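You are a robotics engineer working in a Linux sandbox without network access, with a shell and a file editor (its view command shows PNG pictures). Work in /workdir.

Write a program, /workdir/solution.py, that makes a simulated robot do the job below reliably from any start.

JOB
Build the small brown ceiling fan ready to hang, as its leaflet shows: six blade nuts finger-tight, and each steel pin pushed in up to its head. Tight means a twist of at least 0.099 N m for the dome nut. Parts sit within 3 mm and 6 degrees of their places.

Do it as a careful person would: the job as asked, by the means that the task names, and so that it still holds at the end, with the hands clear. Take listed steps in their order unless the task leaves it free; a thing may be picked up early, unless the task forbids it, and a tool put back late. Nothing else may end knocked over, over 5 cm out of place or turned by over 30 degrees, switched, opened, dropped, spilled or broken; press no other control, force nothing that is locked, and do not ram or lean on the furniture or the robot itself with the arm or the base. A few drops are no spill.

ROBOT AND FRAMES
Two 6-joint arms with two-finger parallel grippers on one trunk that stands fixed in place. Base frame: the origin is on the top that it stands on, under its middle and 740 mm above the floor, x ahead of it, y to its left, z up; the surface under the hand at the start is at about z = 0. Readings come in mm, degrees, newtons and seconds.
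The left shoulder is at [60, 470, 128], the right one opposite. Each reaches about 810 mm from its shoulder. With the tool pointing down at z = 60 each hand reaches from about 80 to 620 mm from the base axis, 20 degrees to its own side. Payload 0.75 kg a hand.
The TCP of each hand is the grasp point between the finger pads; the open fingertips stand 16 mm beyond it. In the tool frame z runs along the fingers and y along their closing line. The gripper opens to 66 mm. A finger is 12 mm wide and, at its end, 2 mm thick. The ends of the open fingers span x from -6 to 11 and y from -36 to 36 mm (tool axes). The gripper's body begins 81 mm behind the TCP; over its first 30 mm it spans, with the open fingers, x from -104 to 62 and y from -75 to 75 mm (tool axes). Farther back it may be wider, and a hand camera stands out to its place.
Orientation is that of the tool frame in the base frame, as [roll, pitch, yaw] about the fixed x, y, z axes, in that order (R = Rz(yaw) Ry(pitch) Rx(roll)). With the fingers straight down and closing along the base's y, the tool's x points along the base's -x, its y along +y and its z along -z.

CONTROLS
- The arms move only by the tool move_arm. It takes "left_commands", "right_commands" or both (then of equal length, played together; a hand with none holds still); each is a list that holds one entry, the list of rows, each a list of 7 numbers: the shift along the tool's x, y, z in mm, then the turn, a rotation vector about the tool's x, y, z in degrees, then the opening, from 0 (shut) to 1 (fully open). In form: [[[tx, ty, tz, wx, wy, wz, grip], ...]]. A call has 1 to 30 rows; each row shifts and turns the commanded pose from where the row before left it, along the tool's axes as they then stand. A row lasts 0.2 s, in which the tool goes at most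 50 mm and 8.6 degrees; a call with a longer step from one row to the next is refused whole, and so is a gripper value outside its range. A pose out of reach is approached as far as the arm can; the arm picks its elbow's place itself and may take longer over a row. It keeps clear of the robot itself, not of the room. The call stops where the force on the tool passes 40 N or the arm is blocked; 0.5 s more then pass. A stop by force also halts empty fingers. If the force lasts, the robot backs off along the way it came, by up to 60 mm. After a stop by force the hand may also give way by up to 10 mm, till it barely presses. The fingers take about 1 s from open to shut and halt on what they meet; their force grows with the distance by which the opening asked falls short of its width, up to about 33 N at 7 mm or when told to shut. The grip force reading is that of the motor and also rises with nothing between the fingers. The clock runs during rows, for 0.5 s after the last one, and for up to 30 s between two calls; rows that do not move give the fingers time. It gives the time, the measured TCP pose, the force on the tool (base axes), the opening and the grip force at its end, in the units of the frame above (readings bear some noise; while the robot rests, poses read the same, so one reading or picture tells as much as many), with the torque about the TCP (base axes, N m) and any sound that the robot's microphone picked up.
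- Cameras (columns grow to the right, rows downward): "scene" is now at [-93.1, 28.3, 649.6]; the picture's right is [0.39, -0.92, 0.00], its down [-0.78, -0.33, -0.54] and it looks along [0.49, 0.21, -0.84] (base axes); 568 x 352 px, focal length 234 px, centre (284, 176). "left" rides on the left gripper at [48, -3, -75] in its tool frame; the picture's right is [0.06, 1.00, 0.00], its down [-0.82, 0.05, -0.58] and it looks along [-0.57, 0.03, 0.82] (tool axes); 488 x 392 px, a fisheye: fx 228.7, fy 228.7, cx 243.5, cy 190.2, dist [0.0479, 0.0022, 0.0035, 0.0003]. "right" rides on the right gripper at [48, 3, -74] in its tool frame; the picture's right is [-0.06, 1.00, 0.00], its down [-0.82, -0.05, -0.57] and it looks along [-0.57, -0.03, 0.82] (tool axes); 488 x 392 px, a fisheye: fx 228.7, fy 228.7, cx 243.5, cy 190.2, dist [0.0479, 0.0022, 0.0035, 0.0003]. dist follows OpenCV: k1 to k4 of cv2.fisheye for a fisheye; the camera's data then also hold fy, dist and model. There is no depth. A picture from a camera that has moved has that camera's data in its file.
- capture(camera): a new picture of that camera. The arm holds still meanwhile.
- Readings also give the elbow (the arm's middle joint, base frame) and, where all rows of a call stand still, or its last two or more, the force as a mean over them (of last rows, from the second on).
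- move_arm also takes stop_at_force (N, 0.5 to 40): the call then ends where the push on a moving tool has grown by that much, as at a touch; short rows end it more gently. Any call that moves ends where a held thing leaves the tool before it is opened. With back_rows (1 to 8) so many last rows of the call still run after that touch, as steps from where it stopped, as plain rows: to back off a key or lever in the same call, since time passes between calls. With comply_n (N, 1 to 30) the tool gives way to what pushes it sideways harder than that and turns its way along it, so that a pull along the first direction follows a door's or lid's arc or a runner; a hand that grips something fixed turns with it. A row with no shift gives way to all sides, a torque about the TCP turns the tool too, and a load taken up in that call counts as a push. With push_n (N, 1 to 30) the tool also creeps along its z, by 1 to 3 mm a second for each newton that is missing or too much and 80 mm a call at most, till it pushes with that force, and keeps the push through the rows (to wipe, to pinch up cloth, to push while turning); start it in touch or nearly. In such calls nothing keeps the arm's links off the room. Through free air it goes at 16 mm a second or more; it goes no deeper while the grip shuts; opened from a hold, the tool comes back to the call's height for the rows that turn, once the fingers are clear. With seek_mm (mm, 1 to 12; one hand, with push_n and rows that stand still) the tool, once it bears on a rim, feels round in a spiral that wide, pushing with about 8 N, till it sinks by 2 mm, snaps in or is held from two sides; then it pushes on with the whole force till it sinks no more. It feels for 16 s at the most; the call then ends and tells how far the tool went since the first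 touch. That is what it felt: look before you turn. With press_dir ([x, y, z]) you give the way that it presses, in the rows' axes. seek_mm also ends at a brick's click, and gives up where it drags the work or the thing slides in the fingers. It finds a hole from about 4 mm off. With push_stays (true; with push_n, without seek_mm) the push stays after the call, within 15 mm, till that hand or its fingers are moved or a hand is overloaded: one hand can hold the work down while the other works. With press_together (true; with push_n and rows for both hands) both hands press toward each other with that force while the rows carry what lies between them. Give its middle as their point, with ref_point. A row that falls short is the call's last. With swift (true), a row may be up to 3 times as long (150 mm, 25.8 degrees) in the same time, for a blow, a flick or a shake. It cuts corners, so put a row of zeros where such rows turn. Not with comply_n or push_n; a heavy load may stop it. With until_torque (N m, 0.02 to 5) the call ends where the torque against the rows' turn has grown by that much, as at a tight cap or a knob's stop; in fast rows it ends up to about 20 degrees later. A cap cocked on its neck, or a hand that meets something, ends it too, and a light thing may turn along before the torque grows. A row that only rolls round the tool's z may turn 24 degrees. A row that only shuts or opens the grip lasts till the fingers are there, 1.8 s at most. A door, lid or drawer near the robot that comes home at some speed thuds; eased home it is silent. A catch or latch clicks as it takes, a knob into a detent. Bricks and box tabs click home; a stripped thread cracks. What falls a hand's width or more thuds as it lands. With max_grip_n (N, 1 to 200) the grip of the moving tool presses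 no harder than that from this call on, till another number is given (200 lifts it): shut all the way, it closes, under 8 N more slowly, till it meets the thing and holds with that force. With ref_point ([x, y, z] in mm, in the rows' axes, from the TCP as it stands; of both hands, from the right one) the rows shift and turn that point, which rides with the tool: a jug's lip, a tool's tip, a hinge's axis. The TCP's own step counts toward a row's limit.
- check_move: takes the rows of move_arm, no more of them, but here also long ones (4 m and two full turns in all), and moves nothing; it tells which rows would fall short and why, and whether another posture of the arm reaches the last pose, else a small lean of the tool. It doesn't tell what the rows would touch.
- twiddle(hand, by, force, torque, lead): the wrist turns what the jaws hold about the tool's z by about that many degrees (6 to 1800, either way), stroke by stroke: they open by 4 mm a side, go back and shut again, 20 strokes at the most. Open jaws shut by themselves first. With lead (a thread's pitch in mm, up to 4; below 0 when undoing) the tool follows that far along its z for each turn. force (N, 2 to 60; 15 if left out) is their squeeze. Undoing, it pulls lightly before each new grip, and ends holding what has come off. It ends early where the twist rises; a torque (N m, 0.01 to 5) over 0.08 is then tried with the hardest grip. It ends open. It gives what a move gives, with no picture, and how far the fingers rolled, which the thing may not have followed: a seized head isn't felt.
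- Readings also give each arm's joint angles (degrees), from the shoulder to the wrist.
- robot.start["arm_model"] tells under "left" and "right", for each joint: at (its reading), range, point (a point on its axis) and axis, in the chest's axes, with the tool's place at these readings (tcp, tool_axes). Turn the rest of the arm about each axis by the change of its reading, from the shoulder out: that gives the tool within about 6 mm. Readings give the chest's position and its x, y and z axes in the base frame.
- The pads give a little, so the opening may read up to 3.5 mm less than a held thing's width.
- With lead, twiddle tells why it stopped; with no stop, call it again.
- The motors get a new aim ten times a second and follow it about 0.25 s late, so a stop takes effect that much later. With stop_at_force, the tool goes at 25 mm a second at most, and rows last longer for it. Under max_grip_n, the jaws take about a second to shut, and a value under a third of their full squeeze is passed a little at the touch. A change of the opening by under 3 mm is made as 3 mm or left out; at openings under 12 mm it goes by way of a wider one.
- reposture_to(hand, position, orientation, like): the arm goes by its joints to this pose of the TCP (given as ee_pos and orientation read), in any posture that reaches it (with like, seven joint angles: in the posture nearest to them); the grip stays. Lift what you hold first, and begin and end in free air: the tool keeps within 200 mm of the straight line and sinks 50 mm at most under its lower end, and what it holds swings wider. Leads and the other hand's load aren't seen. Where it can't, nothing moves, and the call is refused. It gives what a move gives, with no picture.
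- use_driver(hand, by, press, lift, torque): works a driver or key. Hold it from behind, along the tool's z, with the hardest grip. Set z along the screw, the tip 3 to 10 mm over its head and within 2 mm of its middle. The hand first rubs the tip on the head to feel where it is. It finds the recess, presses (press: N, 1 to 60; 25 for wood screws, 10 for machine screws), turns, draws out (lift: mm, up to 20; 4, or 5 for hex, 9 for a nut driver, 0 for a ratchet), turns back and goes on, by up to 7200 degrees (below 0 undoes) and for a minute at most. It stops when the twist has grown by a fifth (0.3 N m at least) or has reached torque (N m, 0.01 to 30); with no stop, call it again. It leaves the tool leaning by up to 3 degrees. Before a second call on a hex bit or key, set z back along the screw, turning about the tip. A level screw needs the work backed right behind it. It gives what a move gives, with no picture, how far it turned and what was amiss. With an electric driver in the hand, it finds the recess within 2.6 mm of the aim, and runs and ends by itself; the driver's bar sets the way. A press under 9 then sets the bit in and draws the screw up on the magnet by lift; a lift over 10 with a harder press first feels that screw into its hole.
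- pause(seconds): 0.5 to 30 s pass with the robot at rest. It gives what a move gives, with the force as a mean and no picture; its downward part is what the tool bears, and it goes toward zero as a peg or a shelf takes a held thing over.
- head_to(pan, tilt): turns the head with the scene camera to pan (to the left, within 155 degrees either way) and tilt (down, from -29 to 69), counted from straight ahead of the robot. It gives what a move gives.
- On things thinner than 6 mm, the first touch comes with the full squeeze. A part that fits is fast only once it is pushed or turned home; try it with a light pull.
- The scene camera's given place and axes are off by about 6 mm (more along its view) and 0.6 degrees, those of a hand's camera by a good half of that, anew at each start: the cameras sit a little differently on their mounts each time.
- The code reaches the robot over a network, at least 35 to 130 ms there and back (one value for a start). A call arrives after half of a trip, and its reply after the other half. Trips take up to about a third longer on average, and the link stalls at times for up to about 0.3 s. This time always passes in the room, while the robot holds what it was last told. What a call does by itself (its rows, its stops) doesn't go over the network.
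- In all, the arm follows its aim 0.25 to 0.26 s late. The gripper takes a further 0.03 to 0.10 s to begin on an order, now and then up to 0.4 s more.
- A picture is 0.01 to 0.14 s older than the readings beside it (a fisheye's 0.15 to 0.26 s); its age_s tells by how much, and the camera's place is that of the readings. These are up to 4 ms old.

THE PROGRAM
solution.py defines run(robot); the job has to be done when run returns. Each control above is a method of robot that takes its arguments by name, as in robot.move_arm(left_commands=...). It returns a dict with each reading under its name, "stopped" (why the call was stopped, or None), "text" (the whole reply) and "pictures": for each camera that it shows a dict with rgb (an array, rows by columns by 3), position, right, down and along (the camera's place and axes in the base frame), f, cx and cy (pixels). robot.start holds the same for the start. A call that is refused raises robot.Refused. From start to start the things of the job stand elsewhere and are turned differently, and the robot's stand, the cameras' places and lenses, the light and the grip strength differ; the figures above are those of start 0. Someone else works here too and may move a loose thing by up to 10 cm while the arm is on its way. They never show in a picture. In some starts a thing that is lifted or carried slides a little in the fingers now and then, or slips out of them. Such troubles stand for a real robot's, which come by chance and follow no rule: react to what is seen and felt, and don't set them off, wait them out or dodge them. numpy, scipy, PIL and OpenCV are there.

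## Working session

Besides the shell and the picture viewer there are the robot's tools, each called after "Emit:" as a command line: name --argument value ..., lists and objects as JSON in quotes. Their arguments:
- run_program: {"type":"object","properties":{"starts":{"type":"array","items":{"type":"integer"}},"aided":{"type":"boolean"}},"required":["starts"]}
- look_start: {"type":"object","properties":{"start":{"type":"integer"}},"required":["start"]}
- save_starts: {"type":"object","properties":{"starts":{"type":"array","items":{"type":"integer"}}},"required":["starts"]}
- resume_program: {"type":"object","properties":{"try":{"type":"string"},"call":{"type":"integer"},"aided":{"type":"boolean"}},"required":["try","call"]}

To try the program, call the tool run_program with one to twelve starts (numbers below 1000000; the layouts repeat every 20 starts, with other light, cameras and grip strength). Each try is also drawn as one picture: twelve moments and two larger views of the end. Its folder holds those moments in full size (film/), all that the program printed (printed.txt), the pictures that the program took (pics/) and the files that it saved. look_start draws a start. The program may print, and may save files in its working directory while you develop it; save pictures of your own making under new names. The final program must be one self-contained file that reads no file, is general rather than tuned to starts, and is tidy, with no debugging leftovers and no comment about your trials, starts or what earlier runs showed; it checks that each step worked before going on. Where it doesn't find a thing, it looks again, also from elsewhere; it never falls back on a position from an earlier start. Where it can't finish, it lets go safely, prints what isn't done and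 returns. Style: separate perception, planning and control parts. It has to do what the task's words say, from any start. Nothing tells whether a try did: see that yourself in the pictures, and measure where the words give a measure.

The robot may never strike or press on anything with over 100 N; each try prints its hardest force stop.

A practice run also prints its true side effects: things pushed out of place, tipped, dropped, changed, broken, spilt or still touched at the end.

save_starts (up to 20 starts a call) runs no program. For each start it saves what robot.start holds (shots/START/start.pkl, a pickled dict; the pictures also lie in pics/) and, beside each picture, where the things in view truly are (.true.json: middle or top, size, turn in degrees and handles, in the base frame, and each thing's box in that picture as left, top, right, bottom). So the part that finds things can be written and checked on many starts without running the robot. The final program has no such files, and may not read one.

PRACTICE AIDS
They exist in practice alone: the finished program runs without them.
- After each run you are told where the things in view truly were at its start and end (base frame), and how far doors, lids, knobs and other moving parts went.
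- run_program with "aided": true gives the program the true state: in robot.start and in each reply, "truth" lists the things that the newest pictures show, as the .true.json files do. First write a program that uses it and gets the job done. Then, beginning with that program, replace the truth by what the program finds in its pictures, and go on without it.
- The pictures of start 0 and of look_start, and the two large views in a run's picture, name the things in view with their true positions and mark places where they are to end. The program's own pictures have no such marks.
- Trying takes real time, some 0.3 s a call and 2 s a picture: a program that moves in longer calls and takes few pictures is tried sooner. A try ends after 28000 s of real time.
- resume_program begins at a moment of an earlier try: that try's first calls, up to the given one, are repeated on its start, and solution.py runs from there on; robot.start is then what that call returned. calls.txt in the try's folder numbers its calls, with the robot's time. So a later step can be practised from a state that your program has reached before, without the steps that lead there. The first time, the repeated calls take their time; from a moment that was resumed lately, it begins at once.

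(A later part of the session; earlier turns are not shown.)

```bash
cd /workdir; grep -a "^025\|^024" /tmp/dry.txt; ps aux | grep t_dry | head -3; sed -n '/surveyed/,$p' runs/026_start3/log.txt | cut -c1-210 | head -120
```

```text
024_start2 OK cpu 26 parks ['r:blad', 'l:reel', 'l:shac', 'l:nut(', 'r:blad', 'l:nut(']
024_start3 OK cpu 35 parks ['r:blad', 'l:nut(', 'l:nut(', 'l:trim', 'l:reel', 'r:blad', 'l:nut(', 'l:nut(']
025_start4 FAIL no way to move the blade aside cpu 29 parks ['l:bell', 'l:nut(', 'l:trim', 'l:reel']
024_start5 OK cpu 33 parks ['r:blad', 'l:reel', 'r:blad', 'l:nut(', 'l:nut(']
024_start6 FAIL no way to move the blade aside cpu 17 parks ['l:bell', 'r:nut(', 'r:nut(']
024_start7 OK cpu 46 parks ['l:nut(', 'l:nut(', 'l:trim', 'l:reel', 'r:blad', 'l:nut(', 'l:nut(']
024_start8 OK cpu 40 parks ['l:nut(', 'l:reel', 'r:blad', 'l:nut(', 'l:nut(']
024_start9 OK cpu 46 parks ['r:blad', 'l:nut(', 'l:nut(', 'l:trim', 'l:shac', 'l:reel', 'r:blad', 'l:nut(', 'l:nut(']
025_start10 OK cpu 38 parks ['r:blad', 'l:reel', 'l:nut(', 'r:blad', 'l:nut(']
025_start11 OK cpu 29 parks ['r:blad', 'l:nut(', 'l:nut(', 'l:reel', 'r:blad', 'l:nut(', 'l:nut(']
025_start12 OK cpu 38 parks ['r:blad', 'l:nut(', 'l:reel', 'r:blad', 'l:nut(', 'l:nut(', 'l:trim']
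025_start13 OK cpu 49 parks ['l:nut(', 'r:blad', 'l:trim', 'l:reel', 'l:nut(', 'l:nut(', 'r:blad']
025_start14 FAIL no way to move the blade aside cpu 10 parks ['l:nut(']
025_start15 FAIL no way to move the blade aside cpu 15 parks ['l:bell', 'l:nut(']
025_start16 OK cpu 37 parks ['l:nut(', 'r:blad', 'l:nut(', 'l:reel', 'r:blad', 'l:nut(', 'l:nut(']
025_start17 FAIL no free way for the arm cpu 20 parks ['r:nut(', 'r:nut(']
025_start18 OK cpu 26 parks ['l:nut(', 'l:reel', 'r:blad', 'l:nut(', 'l:nut(']
025_start19 OK cpu 27 parks ['r:blad', 'l:reel', 'r:blad', 'l:nut(', 'l:nut(']
agent    11466  0.0  0.0   4320  2600 ?        S    04:08   0:00 grep t_dry
== surveyed  call 45  t 82  cpu 17  wall {'move_arm': 45, 'capture': 32}
> mount rod#9  @45
> find_holes rod(386,488,104)  @45
> take left rod(386,488,104) lean11/h-90  @50
   #52 see_loose s0.80 n268 c0.78  moved(tool axes) [ 1.75 -0.21 -2.    0.18 -0.39  1.15]
   settle 2 calls -> 0.48
   #60 see_held s0.84 n301 c0.60  moved(tool axes) [ 0.62 -0.   -1.17 -0.54 -0.46 -0.54]
   @60 held tool [384.43 487.78 234.22] width 20.3 gripF 33.5 F [1.0, -0.4, -4.7] Tq [0.05, -0.13, 0.02] lag [-0.07 -0.75 -0.42 -0.01  0.   -0.21]
     hold [ 0.61 -0.04  1.03 -0.54 -0.5  -0.53]
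     truth down rod [384.0, 490.0, 149.0] yaw -90.0 tilt 0
> insert left rod#9 motor(334,148,69)   @60
> align left motor(334,148,69)  [ 0.  0. 44.]  @60
   #63 see_held s0.72 n301 c0.12  moved(tool axes) [ 0.08  0.09 -0.02 -0.07 -0.05 -0.19]
   #63 see_held+far s0.72 n299 c0.11  moved(tool axes) [ 0.1   0.15 -0.05 -0.12 -0.06 -0.42]
   #63 see_fan s0.89 n388 c0.56  moved(tool axes) [ 0.04 -0.59  0.02  0.02  0.03  0.07]
   settle 1 calls -> 0.47
> advance left  [0. 0. 1.] 20.00  @66
< advance 19.97
   @67  tool [333.3  145.46 307.75] width 20.3 gripF 32.8 F [5.5, -5.3, 2.1] Tq [0.1, 0.03, 0.01] lag [-0.02 -0.53 -0.3  -0.09  0.31 -0.39]
   #68 see_held s0.71 n302 c-0.00  moved(tool axes) [ 0.16  0.06 -0.22 -0.15  0.06 -0.11]
   #68 see_held+far s0.71 n300 c-0.00  moved(tool axes) [ 0.33  0.11 -0.55 -0.23 -0.02 -0.41]
> advance left  [0. 0. 1.] -2.50  @68
< advance 3.10
   @69  tool [331.81 146.88 290.68] width 20.3 gripF 33.2 F [3.4, -3.6, 5.8] Tq [0.23, 0.19, 0.0] lag [-0.02 -0.04  0.1  -0.16  0.31 -0.03]
   #70 see_held s0.72 n300 c0.01  moved(tool axes) [-0.    0.03  0.01 -0.05  0.21 -0.14]
   #70 see_held+far s0.72 n301 c0.01  moved(tool axes) [ 0.02  0.09 -0.02 -0.11  0.2  -0.48]
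> inspect rod#9  @73
   #76 see_fan s0.83 n431 c0.43  moved(tool axes) [ 0.06  0.71 -0.06 -0.11  0.05 -0.14]
   #76 inspect s0.90 n383 c0.46  moved(tool axes) [ 0.38  0.38 -0.01  0.14 -0.25  0.24]
< inspect [ 0.18 -0.06 -0.01 -0.26 -0.03 -0.27]
     truth down rod [335.0, 150.0, 205.0] yaw -91.0 tilt 0
== done rod#9  call 76  t 144  cpu 18  wall {'move_arm': 81, 'capture': 43}
> mount pin#10  @76
> take left pin(441,407,14) lean36/h-89  @76
   #78 see_loose s0.84 n102 c0.58  moved(tool axes) [ 0.34 -0.   -1.23  0.73  0.03  0.94]
   settle 0 calls -> 0.42
   #84 see_held s0.87 n75 c0.66  moved(tool axes) [-0.49  0.27  0.4  -0.2  -0.33 -0.37]
   @84 held tool [441.28 433.97  72.93] width 11.3 gripF 32.9 F [0.5, -0.7, -3.8] Tq [0.03, -0.12, 0.11] lag [-0.2  -1.04 -0.43  0.19 -0.01 -0.36]
     hold [ 0.38  0.25  0.57 -0.2  -0.53 -0.37]
     truth steel pin [440.0, 409.0, 58.0] yaw 159.0 tilt 90
> insert left pin#10 rod(334,148,205)   @84
> align left rod(334,148,205)  [ 0. 52. -5.]  @84
   #87 see_held s0.89 n75 c0.57  moved(tool axes) [ 0.19 -0.01 -0.22  0.17  0.58  0.12]
   #87 see_fan s0.83 n471 c0.55  moved(tool axes) [ 0.16  0.1   0.38  0.06  0.05 -0.03]
   #87 see_host s0.90 n118 c0.14  moved(tool axes) [-0.09  0.12 -0.31  0.45  0.23 -0.18]
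   settle 3 calls -> 0.54
> advance left  [0. 1. 0.] 30.00  @92
< advance 37.85
   @93  tool [343.26 211.44 135.16] width 11.3 gripF 32.8 F [-4.9, 10.4, 0.6] Tq [0.04, 0.18, -0.21] lag [-1.28 -0.23 -0.12 -0.97 -0.84 -0.42]
> driven_off left rod(334,148,205)  [0. 1. 0.]  @93
   #94 driven_off s0.91 n106 c0.10  moved(tool axes) [-2.69  6.73 -1.58  4.18  2.29  5.57]
< driven_off -0.02
> advance left  [0. 1. 0.] 52.00  @95
< advance 50.41
   @96  tool [343.55 223.95 133.46] width 11.3 gripF 32.9 F [3.9, -2.6, -0.7] Tq [-0.04, -0.07, 0.09] lag [ 0.43 -1.22  0.44  0.11  0.42  0.44]
> align left rod(334,148,205)  [ 0. 52. -5.]  @96
   #98 see_held s0.52 n77 c0.21  moved(tool axes) [-0.02 -0.04  0.23  0.03 -1.42  0.07]
   #98 see_held+far s0.81 n78 c0.38  moved(tool axes) [ 0.04 -0.3   0.06  0.43 -2.16  2.25]
   #98 see_fan s0.85 n466 c0.56  moved(tool axes) [-0.18  0.33 -0.14 -0.01 -0.    0.03]
   #98 see_host s0.94 n119 c0.16  moved(tool axes) [-1.06  4.9  -2.17  2.87  2.05  2.81]
   #100 see_held s0.85 n77 c0.54  moved(tool axes) [ 0.1   0.06 -0.13 -0.04  0.22  0.31]
   #100 see_fan s0.82 n458 c0.60  moved(tool axes) [-0.05 -0.29  0.12  0.15  0.04  0.1 ]
   #100 see_host s0.96 n114 c0.42  moved(tool axes) [-2.66  9.61 -1.33  4.93  2.27  6.34]
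   #102 see_held s0.84 n79 c0.38  moved(tool axes) [-0.27  0.06  0.4  -0.03 -0.2   0.12]
   #102 see_fan s0.84 n448 c0.64  moved(tool axes) [-0.27  0.45 -0.26 -0.   -0.09 -0.09]
   #102 see_host s0.94 n112 c0.36  moved(tool axes) [-2.26  7.87 -1.11  4.11  1.96  5.08]
   settle 4 calls -> 1.10
> advance left  [0. 1. 0.] 30.00  @108
< advance 29.32
   @109  tool [344.88 201.67 140.28] width 11.3 gripF 32.6 F [-2.5, 2.4, 0.0] Tq [0.05, 0.08, -0.13] lag [-0.18 -0.06  0.07 -0.15 -0.13 -0.25]
> driven_off left rod(335,148,204)  [0. 1. 0.]  @109
   #110 driven_off s0.96 n98 c0.24  moved(tool axes) [-0.44 -1.07  1.85 -0.13 -1.31 -0.41]
< driven_off 1.74
> advance left  [0. 1. 0.] -2.50  @110
< advance 0.35
   @111  tool [343.63 172.48 139.37] width 11.3 gripF 33.2 F [-8.8, 9.2, 1.0] Tq [0.1, 0.15, -0.2] lag [-0.24 -0.05 -0.06 -0.85 -1.06 -0.01]
> driven_off left rod(335,148,204)  [0. 1. 0.]  @111
   #112 driven_off s0.91 n108 c0.10  moved(tool axes) [ 0.01  1.21 -0.29  0.36 -0.13  0.84]
< driven_off -0.03
> inspect pin#10  @115
   #119 see_fan s0.80 n425 c0.50  moved(tool axes) [-0.27  1.79  0.41  1.05 -0.04  1.03]
   #119 see_host s0.93 n315 c0.76  moved(tool axes) [ 0.72 -0.33  0.67  0.13 -0.69  0.24]
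   #119 inspect s0.83 n49 c0.17  moved(tool axes) [ 0.08  1.89 -0.08  1.03  0.09 -1.21]
< inspect [-0.23 -0.22 -0.3  -1.58  0.15 -0.01]
     truth steel pin [336.0, 150.0, 124.0] yaw -6.0 tilt 90
== done pin#10  call 119  t 204  cpu 19  wall {'move_arm': 132, 'capture': 57}
> mount bell canopy#11  @119
> take left bell canopy(183,266,33) lean59/h30  @119
   #122 see_loose s0.80 n360 c0.58  moved(tool axes) [ 0.4  -0.09  0.   -0.13  0.12  0.2 ]
   settle 0 calls -> 0.38
   #128 see_held s0.90 n299 c0.70  moved(tool axes) [-0.75  0.27  1.18 -0.01  0.09  0.56]
   @128 held tool [176.77 262.51 114.02] width 32.8 gripF 33.0 F [-0.3, -0.3, -3.5] Tq [-0.08, 0.07, -0.12] lag [ 0.37 -0.93 -0.27  0.05  0.    0.21]
     hold [-0.01  0.31  1.91 -0.   -0.02  0.55]
     truth bell canopy [183.0, 267.0, 78.0] yaw -97.0 tilt 0
> insert left bell canopy#11 rod(335,148,204)   @128
> align left rod(335,148,204)  [  0.   0. 219.]  @128
   #132 see_held s0.94 n299 c0.22  moved(tool axes) [-0.   -0.02 -0.07 -0.09 -0.01  0.06]
   #132 see_fan s0.00 n0 c0.00  moved(tool axes) [ 0.  0.  0. -0.  0. -0.]
   #132 see_fan+far s0.00 n0 c0.00  moved(tool axes) [ 0.  0.  0. -0.  0. -0.]
   #132 see_host s0.00 n0 c0.00  moved(tool axes) [ 0. -0.  0. -0. -0.  0.]
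   settle 1 calls -> 0.38
> advance left  [0. 0. 1.] 146.00  @135
< advance 146.33
   @136  tool [327.78 147.51 312.71] width 32.8 gripF 33.2 F [0.8, -2.6, 1.2] Tq [0.04, 0.06, 0.16] lag [-0.03 -0.44  0.53  0.34 -0.03 -0.53]
   #137 see_held s0.91 n300 c0.25  moved(tool axes) [-0.01 -0.    0.15  0.08  0.03 -0.01]
> advance left  [0. 0. 1.] -2.50  @137
< advance 0.88
   @138  tool [329.24 148.1  167.26] width 32.8 gripF 33.3 F [-1.2, -0.4, 4.1] Tq [0.11, 0.06, 0.18] lag [-0.37  0.27  0.79 -0.09 -0.47 -0.41]
   #139 see_held s0.81 n300 c0.17  moved(tool axes) [ 0.04  0.    0.04 -0.09  0.14 -0.07]
> inspect bell canopy#11  @142
   #143 see_fan s0.80 n104 c0.63  moved(tool axes) [ 0.13  0.18  0.2   0.12  0.03 -0.06]
   #143 see_host s0.99 n227 c0.82  moved(tool axes) [ 0.6  -0.78 -0.33 -0.45 -0.08 -0.05]
   #143 inspect s0.80 n316 c0.15  moved(tool axes) [-1.49 -0.58 -0.1  -0.04  0.34  0.07]
< inspect [ 0.14 -0.45  1.15  0.08  0.34  0.  ]
     truth bell canopy [336.0, 150.0, 131.0] yaw -129.0 tilt 0
== done bell canopy#11  call 143  t 245  cpu 21  wall {'move_arm': 176, 'capture': 67}
> mount trim ring#12  @143
> take left trim ring(378,254,5) lean44/h-150  @143
   #148 see_loose s0.98 n108 c0.00  moved(tool axes) [-0.6   0.08  0.66  0.15  0.45 -0.15]
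   settle 1 calls -> 0.54
```

```bash
cd /workdir; cat tools/dbg.sh; ls runs/026_start3; tools/dbg.sh 026_start3 1 1
```

```text
#!/bin/bash
# dbg.sh run : repack all dbg tiles of a run to view/a.png (optional first call, count)
python - "$@" <<'P'
import sys,glob,cv2,numpy as np
d=glob.glob('/workdir/runs/%s*'%sys.argv[1])[0]; skip=int(sys.argv[2]) if len(sys.argv)>2 else 0; n=int(sys.argv[3]) if len(sys.argv)>3 else 12
T=[]
for f in sorted(glob.glob(d+'/dbg_*.jpg'),key=lambda f:int(f.split('_')[-1][:-4])):
    M=cv2.imread(f)
    T+=[t for r in range(0,M.shape[0],520) for c in range(0,2000,500) for t in [M[r:r+520,c:c+500]] if t.mean()>2]
print(len(T),'tiles'); T=T[skip:][:n]; M=np.zeros((520*-(-len(T)//4),500*min(4,len(T)),3),np.uint8)
for k,t in enumerate(T): M[k//4*520:k//4*520+520,k%4*500:k%4*500+500]=t
cv2.imwrite('/workdir/view/a.png',M)
P
calls.txt
ck_045.pkl
ck_076.pkl
ck_119.pkl
ck_143.pkl
ck_173.pkl
ck_201.pkl
ck_245.pkl
ck_279.pkl
ck_330.pkl
ck_360.pkl
dbg_052.jpg
dbg_078.jpg
dbg_122.jpg
dbg_148.jpg
dbg_175.jpg
dbg_204.jpg
dbg_247.jpg
dbg_283.jpg
dbg_333.jpg
film
film.png
follow.pkl
log.pkl
log.txt
pics
printed.txt
solution.py
71 tiles
```

```bash
cd /workdir; sed -n '/surveyed/,$p' runs/026_start1/log.txt | cut -c1-190 | head -100
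```

```text
== surveyed  call 41  t 68  cpu 17  wall {'move_arm': 34, 'capture': 29}
> mount rod#9  @41
> find_holes rod(389,483,105)  @41
> take left rod(389,483,105) lean11/h-92  @46
   #48 see_loose s0.89 n282 c0.88  moved(tool axes) [ 1.89  0.87 -2.66  0.36 -0.52  1.44]
   settle 1 calls -> 0.56
   #55 see_held s0.89 n313 c0.74  moved(tool axes) [ 1.42 -0.09 -0.79 -0.47 -0.47 -0.88]
   @55 held tool [389.49 481.89 230.51] width 20.3 gripF 33.2 F [0.1, -0.4, -4.9] Tq [0.02, -0.11, 0.02] lag [ 0.12 -0.82 -0.44 -0.03  0.18 -0.05]
     hold [ 1.64 -0.16 -0.14 -0.46 -0.42 -0.88]
     truth down rod [384.0, 490.0, 146.0] yaw -93.0 tilt 0
> insert left rod#9 motor(333,144,69)   @55
> align left motor(333,144,69)  [ 0.  0. 44.]  @55
   #58 see_held s0.93 n314 c0.29  moved(tool axes) [ 0.03 -0.08  0.06  0.14  0.05  0.09]
   #58 see_fan s0.94 n392 c0.60  moved(tool axes) [ 1.35  0.28 -0.88 -0.09  0.01 -0.21]
   settle 4 calls -> 1.66
> advance left  [0. 0. 1.] 20.00  @64
< advance 19.00
   @65  tool [331.53 138.2  306.53] width 20.3 gripF 32.8 F [5.3, -5.3, 2.4] Tq [0.13, -0.02, -0.03] lag [-0.05 -0.94  0.07  0.22  0.28 -0.16]
   #66 see_held s0.93 n316 c0.20  moved(tool axes) [ 0.12  0.01 -0.07 -0.06  0.78  0.12]
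> advance left  [0. 0. 1.] -2.50  @66
< advance 2.45
   @67  tool [331.13 138.42 289.91] width 20.1 gripF 33.5 F [3.4, -2.7, 5.1] Tq [0.2, 0.11, -0.02] lag [-0.06 -0.45  0.53 -0.03  0.01  0.08]
   #68 see_held s0.93 n316 c0.17  moved(tool axes) [ 0.18 -0.03 -0.05  0.15  0.83 -0.02]
> inspect rod#9  @71
   #74 see_fan s0.87 n434 c0.62  moved(tool axes) [-1.44  0.09  1.25  0.12 -0.    0.07]
   #74 inspect s0.94 n376 c0.67  moved(tool axes) [ 0.2   0.37 -0.1   0.49 -0.16  0.57]
< inspect [-0.34  0.12  0.1  -0.17 -0.04 -0.75]
     truth down rod [335.0, 150.0, 205.0] yaw -90.0 tilt 0
== done rod#9  call 74  t 134  cpu 18  wall {'move_arm': 75, 'capture': 39}
> mount pin#10  @74
> take left pin(483,401,14) lean36/h-90  @74
   #76 see_loose s0.89 n108 c0.48  moved(tool axes) [ 0.33  1.01 -2.04  0.83  0.01  1.08]
   settle 4 calls -> 0.55
   #86 see_held s0.85 n78 c0.77  moved(tool axes) [-0.37 -0.07  0.76 -0.75 -0.16 -1.81]
   @86 held tool [481.41 429.03  70.63] width 11.4 gripF 32.7 F [0.4, -0.4, -3.3] Tq [0.0, -0.1, 0.09] lag [-0.05 -1.16 -0.47  0.11  0.07 -0.13]
     hold [-0.95 -0.17  0.89 -0.73  0.15 -1.81]
     truth steel pin [478.0, 410.0, 56.0] yaw 179.0 tilt 90
> insert left pin#10 rod(333,143,205)   @86
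> align left rod(333,143,205)  [ 0. 52. -5.]  @86
   #88 see_held s0.87 n76 c0.39  moved(tool axes) [-0.07  0.01  0.19  0.03  0.05 -0.03]
   #88 see_fan s0.84 n473 c0.69  moved(tool axes) [-0.48 -0.15 -0.01  0.01 -0.03 -0.12]
   #88 see_host s0.96 n125 c0.74  moved(tool axes) [-0.39  1.84  0.67  1.63  0.03  1.36]
   settle 3 calls -> 0.27
> advance left  [0.02 1.   0.  ] 30.00  @93
< advance 31.00
   @94  tool [339.82 200.23 138.7 ] width 11.4 gripF 33.4 F [-2.9, 2.6, 0.1] Tq [0.05, 0.09, -0.14] lag [-0.34  0.25 -0.44 -0.09 -0.06 -0.4 ]
> driven_off left rod(333,143,204)  [0.02 1.   0.  ]  @94
   #95 driven_off s0.94 n107 c0.74  moved(tool axes) [-2.93  0.68  4.24 -0.15 -1.44  0.43]
< driven_off 5.30
> advance left  [0.02 1.   0.  ] 52.00  @96
< advance 52.45
   @97  tool [342.61 221.63 139.09] width 11.4 gripF 32.9 F [4.3, -2.0, -1.4] Tq [-0.07, -0.08, 0.08] lag [ 0.03 -1.01  0.64 -0.02  0.21  0.31]
> align left rod(333,143,204)  [ 0. 52. -5.]  @97
   #100 see_held s0.82 n77 c0.47  moved(tool axes) [-0.06 -0.01  0.11  0.06 -0.04  0.09]
   #100 see_fan s0.82 n480 c0.68  moved(tool axes) [ 0.32  0.43 -0.54  0.1   0.06  0.15]
   #100 see_host s0.94 n124 c0.69  moved(tool axes) [-0.5  -0.48  0.18  0.16  0.43 -0.35]
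   settle 2 calls -> 0.62
> advance left  [0.02 1.   0.  ] 30.00  @104
< advance 38.69
   @105  tool [343.18 208.54 135.55] width 11.2 gripF 33.1 F [-5.1, 8.7, -0.3] Tq [0.06, 0.11, -0.12] lag [-1.54  0.1  -0.55 -0.53 -0.57 -0.93]
> driven_off left rod(333,143,204)  [0.02 1.   0.  ]  @105
   #106 driven_off s0.96 n113 c0.72  moved(tool axes) [-2.18  3.    1.23  1.42  0.28  1.61]
< driven_off 2.30
> advance left  [0.02 1.   0.  ] 52.00  @107
< advance 50.48
   @108  tool [344.17 220.39 135.7 ] width 11.2 gripF 32.6 F [4.7, -3.0, -1.1] Tq [-0.03, -0.04, 0.12] lag [ 0.24 -1.04  0.47  0.38  0.27  0.16]
> align left rod(333,143,204)  [ 0. 52. -5.]  @108
   #110 see_held s0.76 n75 c0.49  moved(tool axes) [ 0.15 -0.12 -0.1   0.23 -0.11  0.4 ]
   #110 see_held+far s0.88 n75 c0.45  moved(tool axes) [-0.01 -0.13  0.14  0.37 -0.06  1.5 ]
   #110 see_fan s0.83 n477 c0.68  moved(tool axes) [-0.32 -0.3   0.03 -0.04 -0.05 -0.08]
   #110 see_host s0.95 n122 c0.76  moved(tool axes) [-1.16  1.4  -0.46  1.19  1.34  0.77]
   settle 1 calls -> 0.54
> advance left  [0.02 1.   0.  ] 30.00  @113
< advance 38.67
   @114  tool [343.97 207.89 134.06] width 11.4 gripF 33.4 F [-4.3, 11.2, 0.1] Tq [0.03, 0.17, -0.21] lag [-1.36  0.01 -0.36 -0.94 -0.67 -0.55]
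> driven_off left rod(333,143,204)  [0.02 1.   0.  ]  @114
   #115 driven_off s0.94 n116 c0.51  moved(tool axes) [-0.68  4.46 -0.84  2.32  0.62  3.15]
< driven_off -0.37
> advance left  [0.02 1.   0.  ] 52.00  @116
< advance 49.57
   @117  tool [344.84 218.83 133.81] width 11.4 gripF 32.8 F [5.8, -2.3, -1.5] Tq [-0.06, -0.14, 0.13] lag [ 0.39 -1.09  0.44  0.41  0.51  0.25]
> align left rod(333,143,204)  [ 0. 52. -5.]  @117
   #119 see_held s0.57 n74 c0.15  moved(tool axes) [ 0.07  0.09  0.76 -0.02  0.54  0.23]
   #119 see_held+far s0.82 n74 c0.36  moved(tool axes) [ 0.57 -0.03 -0.55  0.73 -2.43  3.34]
   #119 see_fan s0.84 n471 c0.69  moved(tool axes) [-0.16  0.11 -0.44  0.04  0.    0.08]
   #119 see_host s0.96 n122 c0.44  moved(tool axes) [-4.45 13.71 -2.37  7.1   4.09  8.67]
   #121 see_held s0.78 n76 c0.32  moved(tool axes) [-0.19 -0.01  0.37  0.06  0.33  0.13]
   #121 see_held+far s0.78 n79 c0.29  moved(tool axes) [-0.28  0.01  0.54  0.01  0.26  0.34]
   #121 see_fan s0.85 n458 c0.74  moved(tool axes) [-0.28 -0.02 -0.18  0.16  0.02  0.13]
   #121 see_host s0.98 n113 c0.58  moved(tool axes) [-4.36 12.17 -0.96  6.02  2.94  8.47]
   settle 4 calls -> 0.71
> advance left  [0.02 1.   0.  ] 30.00  @127
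< advance 38.16
   @128  tool [347.44 205.47 139.55] width 11.6 gripF 32.6 F [-7.4, 11.2, -0.5] Tq [-0.03, 0.0, -0.22] lag [-1.29  0.42 -0.54 -0.71 -0.48 -1.07]
> driven_off left rod(333,143,204)  [0.02 1.   0.  ]  @128
   #129 driven_off s0.98 n112 c0.62  moved(tool axes) [-0.18 -0.12  0.6  -0.5  -0.16 -0.5 ]
< driven_off 0.57
> advance left  [0.02 1.   0.  ] 52.00  @130
< advance 51.20
   @131  tool [349.8  218.5  140.47] width 11.2 gripF 33.0 F [5.0, -3.2, -0.2] Tq [-0.05, -0.09, 0.08] lag [ 0.15 -0.92  0.54  0.18  0.46  0.05]
```

```bash
cd /workdir; tools/dbg.sh 026_start1 8 8
```

```text
23 tiles
```

View /workdir/view/a.png

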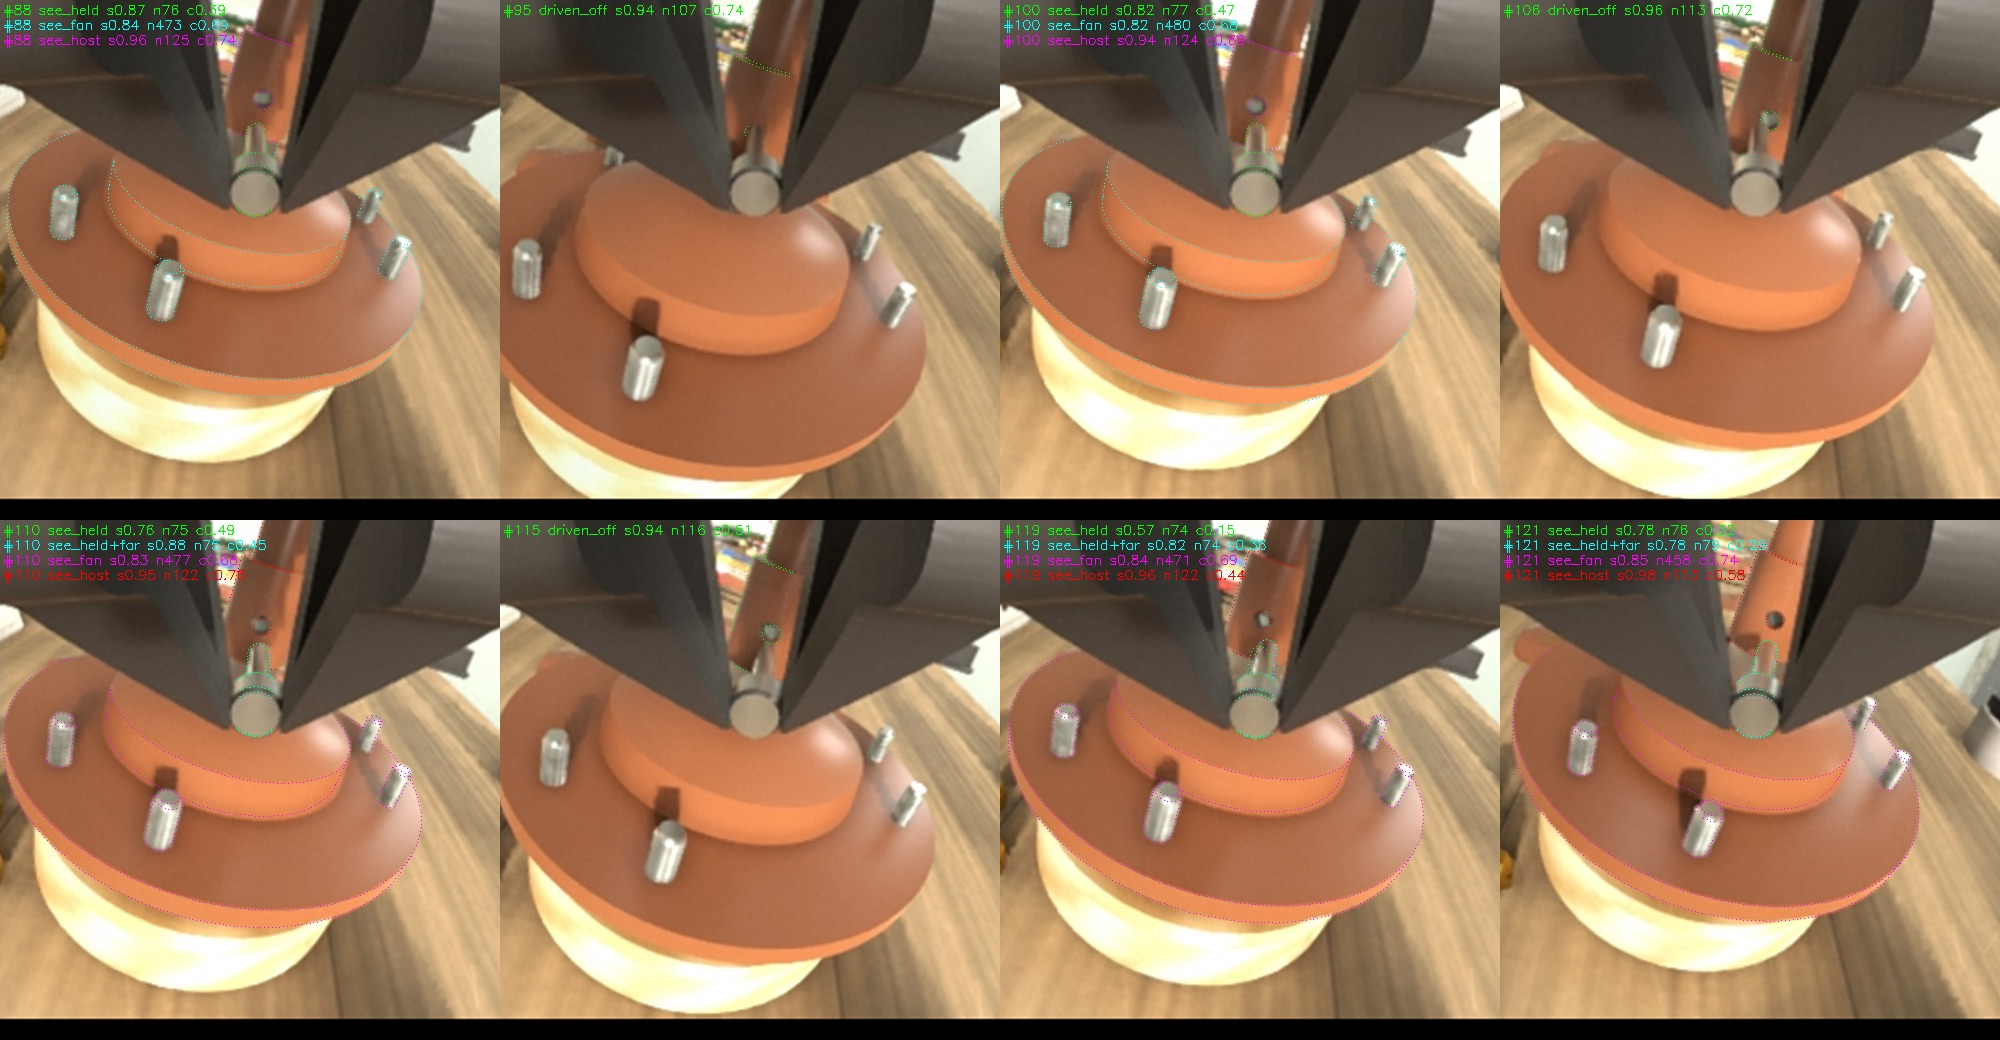

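```bash
cd /workdir; cat dev/dbg.py; cat dev/t_dry.py; cat dev/why.py; cat tools/build.sh; ls dev
```

```text
import sys,pickle,time,glob,json,os;sys.path[:0]=['/workdir/dev']
exec(compile(''.join(open(f).read() for f in sorted(glob.glob('/workdir/src/*.py'))),'/workdir/dev/sol.py','exec'))
open('/workdir/dev/sol.py','w').write(''.join(open(f).read() for f in sorted(glob.glob('/workdir/src/*.py'))))
np.set_printoptions(precision=2,suppress=True,linewidth=200)
NOB=np.zeros((0,3,3))
def draw(view,items=(),s=2,size=None,centre=None,mask=False,text=''):
    H,W=view.rgb.shape[:2];g=-1 if view.dist is not None else 1
    m=view.size/2 if centre is None else view.project(np.array(centre,float));w,h=(W,H) if size is None else (size,size)
    A=np.array([[g*s,0,s*w/2-g*s*m[0]],[0,g*s,s*h/2-g*s*m[1]]],float);src=view.rgb[...,::-1].copy()
    if mask: src[cv2.morphologyEx(view.free,cv2.MORPH_GRADIENT,np.ones((2,2)))>0]=(255,0,255)
    im=cv2.warpAffine(src,A,(int(w*s),int(h*s)),flags=cv2.INTER_CUBIC)
    for it in items:
        o=Outline(view,it[0],it[1],it[3] if len(it)>3 else NOB,2000)
        for p in view.project(apply(it[1],o.local))@A[:,:2].T+A[:,2]: cv2.circle(im,tuple(p.round().astype(int)),0,it[2] if len(it)>2 else (0,255,0),-1)
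    cv2.putText(im,str(text),(3,14),0,.45,(0,255,255));return im
def sheet(ims,cols,out='/workdir/view/a.png'):
    h=max(i.shape[0] for i in ims);w=max(i.shape[1] for i in ims);M=np.zeros((h*-(-len(ims)//cols),w*cols,3),np.uint8)
    for k,i in enumerate(ims): M[k//cols*h:k//cols*h+i.shape[0],k%cols*w:k%cols*w+i.shape[1]]=i
    cv2.imwrite(out,M)
def start(s): return pickle.load(open(f'/workdir/shots/{s}/start.pkl','rb'))
def readpose(r,side): return pose(r[side+'_ee_pos'],Rotation.from_euler('xyz',r[side+'_orientation'],degrees=True).as_matrix())
exec(open('/workdir/dev/harness.py').read())
def ck(run,n=None):
    f=glob.glob(f'/workdir/runs/{run}*')[0] if '_' not in run else f'/workdir/runs/{run}'
    p=sorted(glob.glob(f+'/ck_*.pkl'),key=lambda p:int(p.split('_')[-1][:-4]))[-1] if n is None else f+'/ck_%03d.pkl'%n
    return _load(p,Replayer(f,int(p.split('_')[-1][:-4])))
def views_of(run,job,upto=None):
    R=Replayer(f'/workdir/runs/{run}'); out=[]
    last=dict(R.start)
    for n in R.log:
        if n!='start': last.update({k:v for k,v in R.log[n][2].items() if 'joint' in k or 'width' in k})
        if n!='start' and R.log[n][0]=='capture' and (upto is None or n<=upto):
            r=R.reply(n); side=R.log[n][1]['camera']
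            if side=='scene': continue
            arm=getattr(job,side); pic=r['pictures'][side]; q=arm.chain.solve(given_pose(pic)@inv(arm.calibration.given_mount),arm.chain.angles(last[side+'_joint angles']))
            v=arm.view_of(pic,q,last[side+'_gripper_width']); v.n=n; v.truth=r.get('truth'); v.tool=arm.calibration.tool(q); out.append(v)
    return out
def true_things(run):
    R=Replayer(f'/workdir/runs/{run}'); T={}
    for n in R.log:
        for t in (R.log[n] if n=='start' else R.log[n][2]).get('truth') or []: T[t['name']+str(t['centre'])]=t
    return list(T.values())
exec(open('/workdir/dev/dbg.py').read())
exec(open('/workdir/dev/why.py').read())
import builtins; print=builtins.print
def lean(T): return angle_between(T[:3,2],-EZ)
class Dry(Assembly):
    def move(s,arm,q,extra=()):
        obstacles = s.room.obstacles([arm.hold and arm.hold.thing], extra)
        arm.width=arm.hold.width if arm.hold else arm.grip*66
        r=arm.planner.route(arm.q,q,obstacles,arm.width,arm.hold and arm.hold.skin); arm.q=q
    def take(s,arm,thing,stance):
        g=stance.grasp; arm.grip=g.opening/66; s.go_to(arm,moved(stance.tool,stance.back)); thing.T=stance.T
        arm.hold=Hold(thing,g,inv(g.T),g.width); arm.q=arm.planner.posture(moved(stance.tool,stance.way))
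        s.out.append('%s:%s(%d,%d)l%d/h%d c%.1f'%(arm.side[0],thing.kind.name[:4],*thing.middle[:2],lean(stance.tool),heading(-stance.tool[:3,0]),stance.cost+g.cost))
    def put(s,arm,stance):
        s.go_to(arm,moved(stance.tool,stance.way)); arm.hold.thing.T=stance.T; s.out.append('->put(%d,%d)'%tuple(arm.hold.thing.middle[:2])); arm.hold=None
        arm.q=arm.planner.posture(moved(stance.tool,stance.back))
    def call_right_arm(s): s.go_home(s.left)
    def find_holes(s,rod): rod.T=shift(*rod.T[:3,3])
    def mount(s,joint):
        arm,host=s.left,s.host_of(joint); seat=s.fetch(joint,host); thing=arm.hold.thing
        s.go_to(arm,host.T@pose(joint.peek)@seat@inv(arm.hold.T)); tool=host.T@seat@inv(arm.hold.T)
        s.out.append('->l%d/h%d q%s\n   '%(lean(tool),heading(-tool[:3,0]),arm.planner.posture(tool).round().astype(int)) if joint.kind is not NUT else ';')
        arm.hold=None; s.seat(joint,thing); arm.q=arm.planner.posture(tool@shift(z=-APPROACH))
        if joint.side:
            arm.look=lambda:1; arm.width=arm.grip*66; tg=apply(host.T @ joint.seat, (0, 0, 12)); ok=s.look_at(arm,tg,130,ranked(*joint.side)); s.out.append('see %s l%d/h%d d%d\n   '%(ok,lean(arm.tool),heading(-arm.tool[:3,0]),np.linalg.norm((arm.tool@arm.calibration.mount())[:3,3]-tg)))
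    screw_on=mount
    def survey(s): pass
    def check_blade(s,j): pass
    def persist(s,step,*a,**k): return step(*a)
def dry(run,verbose=True):
    job=ck(run); job.__class__=Dry; job.out=[]; job.open_joints=[j for j,_ in BLADE_JOINTS]; t0=time.process_time()
    try: job.build(); res='OK'
    except Trouble as e: res='FAIL '+str(e)
    print(run,res,'cpu %.0f'%(time.process_time()-t0),'parks',[job.out[i-1].split('l')[0] if 0 else job.out[i-1][:6] for i,o in enumerate(job.out) if 'put' in o])
    if verbose: print('   ',' '.join(job.out))
    return job
if __name__=='__main__':
    for s in sys.argv[2:]: dry(s if '_' in s else ('025' if int(s)>9 or s=='4' else '024')+'_start'+s,sys.argv[1]=='v')
def culprit(planner,room,tool,width,without,load=None):
    q=planner.posture(tool)
    if q is None: return 'unreach'
    out=[]
    items=[('fix',[p]) for p in room.fixtures]+[('board',[p]) for p in room.boards]+[('holder',[p]) for p in room.holders]+[(t.kind.name,lumps_of([t])) for t in room.others(*without)]
    for n,l in items:
        g=planner.gap(q,Obstacles(l),width,load,table=False)
        if g<0: out.append('%s %.1f'%(n,g))
    return ','.join(out) or 'ok'
def why(planner,room,t,place,grasps=None):
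    for g in grasps or GRASPS[t.kind]:
        pts,m=hand_skin(g.opening); load=apply(inv(g.T),t.kind.skin); res=[]
        for a in np.arange(0,360,place.period or 45):
            T=place.T@turn(z=a); tool=T@g.T
            if tool[2,2]>0 or place.way is None and abs(angle_between(tool[:3,1],EZ)-90)>8: continue
            way=APPROACH*EZ if place.way is None else place.way
            low=(apply(tool,pts)[:,2]-m).min()
            res.append('h%.0f: '%heading(tool[:3,2])+('table %.1f'%low if low<-1.5 else '|'.join([culprit(planner,room,tool,g.opening,[t]),culprit(planner,room,tool@shift(z=-APPROACH),g.opening,[t]),culprit(planner,room,moved(tool,0.1*way),g.width,[t],load if place.way is None else None),culprit(planner,room,moved(tool,way),g.width,[t],load)])))
        print(t.kind.name,g.point,'lean %.0f'%angle_between(g.T[:3,2],-EZ),res)
def topview(room,extra=(),pts=(),out='/workdir/view/a.png',s=1.2):
    im=np.full((int(640*s),int(1000*s),3),255,np.uint8)
    def px(p): p=np.array(p,float); return np.rint(np.stack([(560-p[...,1])*s,(620-p[...,0])*s],-1)).astype(np.int32)
    for L,col in ((room.fixtures+room.boards+room.holders,(150,150,150)),(extra,(255,180,180)),(lumps_of(room.things),(30,60,150))):
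        for l,T in L: cv2.polylines(im,[cv2.convexHull(px(apply(T,l.corners)))],True,col,1)
    for p,col in pts: cv2.circle(im,tuple(map(int,px(p))),4,col,-1)
    cv2.imwrite(out,im)
#!/bin/bash
# build.sh [extra files]: concatenates src/*.py (+extras) into solution.py ; also dev/sol.py without extras
cd /workdir; cat src/*.py > dev/sol.py; cat src/*.py "$@" > solution.py
V0.pkl
V2.pkl
V3.pkl
V8.pkl
W0.pkl
W3.pkl
W8.pkl
ba.py
ba1.py
ba1b.py
ba2.py
colors.py
d2.py
dbg.py
dims.py
fing.py
harness.py
kfit.py
kin.py
lib0.py
sol.py
sub.py
t_cal.py
t_dry.py
t_fing.py
t_found.py
t_lag.py
t_plan.py
t_plan2.py
t_scene.py
t_survey.py
tracks0.pkl
tracks2.pkl
tracks3.pkl
tracks8.pkl
why.py
x1.py
x2.py
x3.py
x_nut.py
x_split.py
x_survey.py
```

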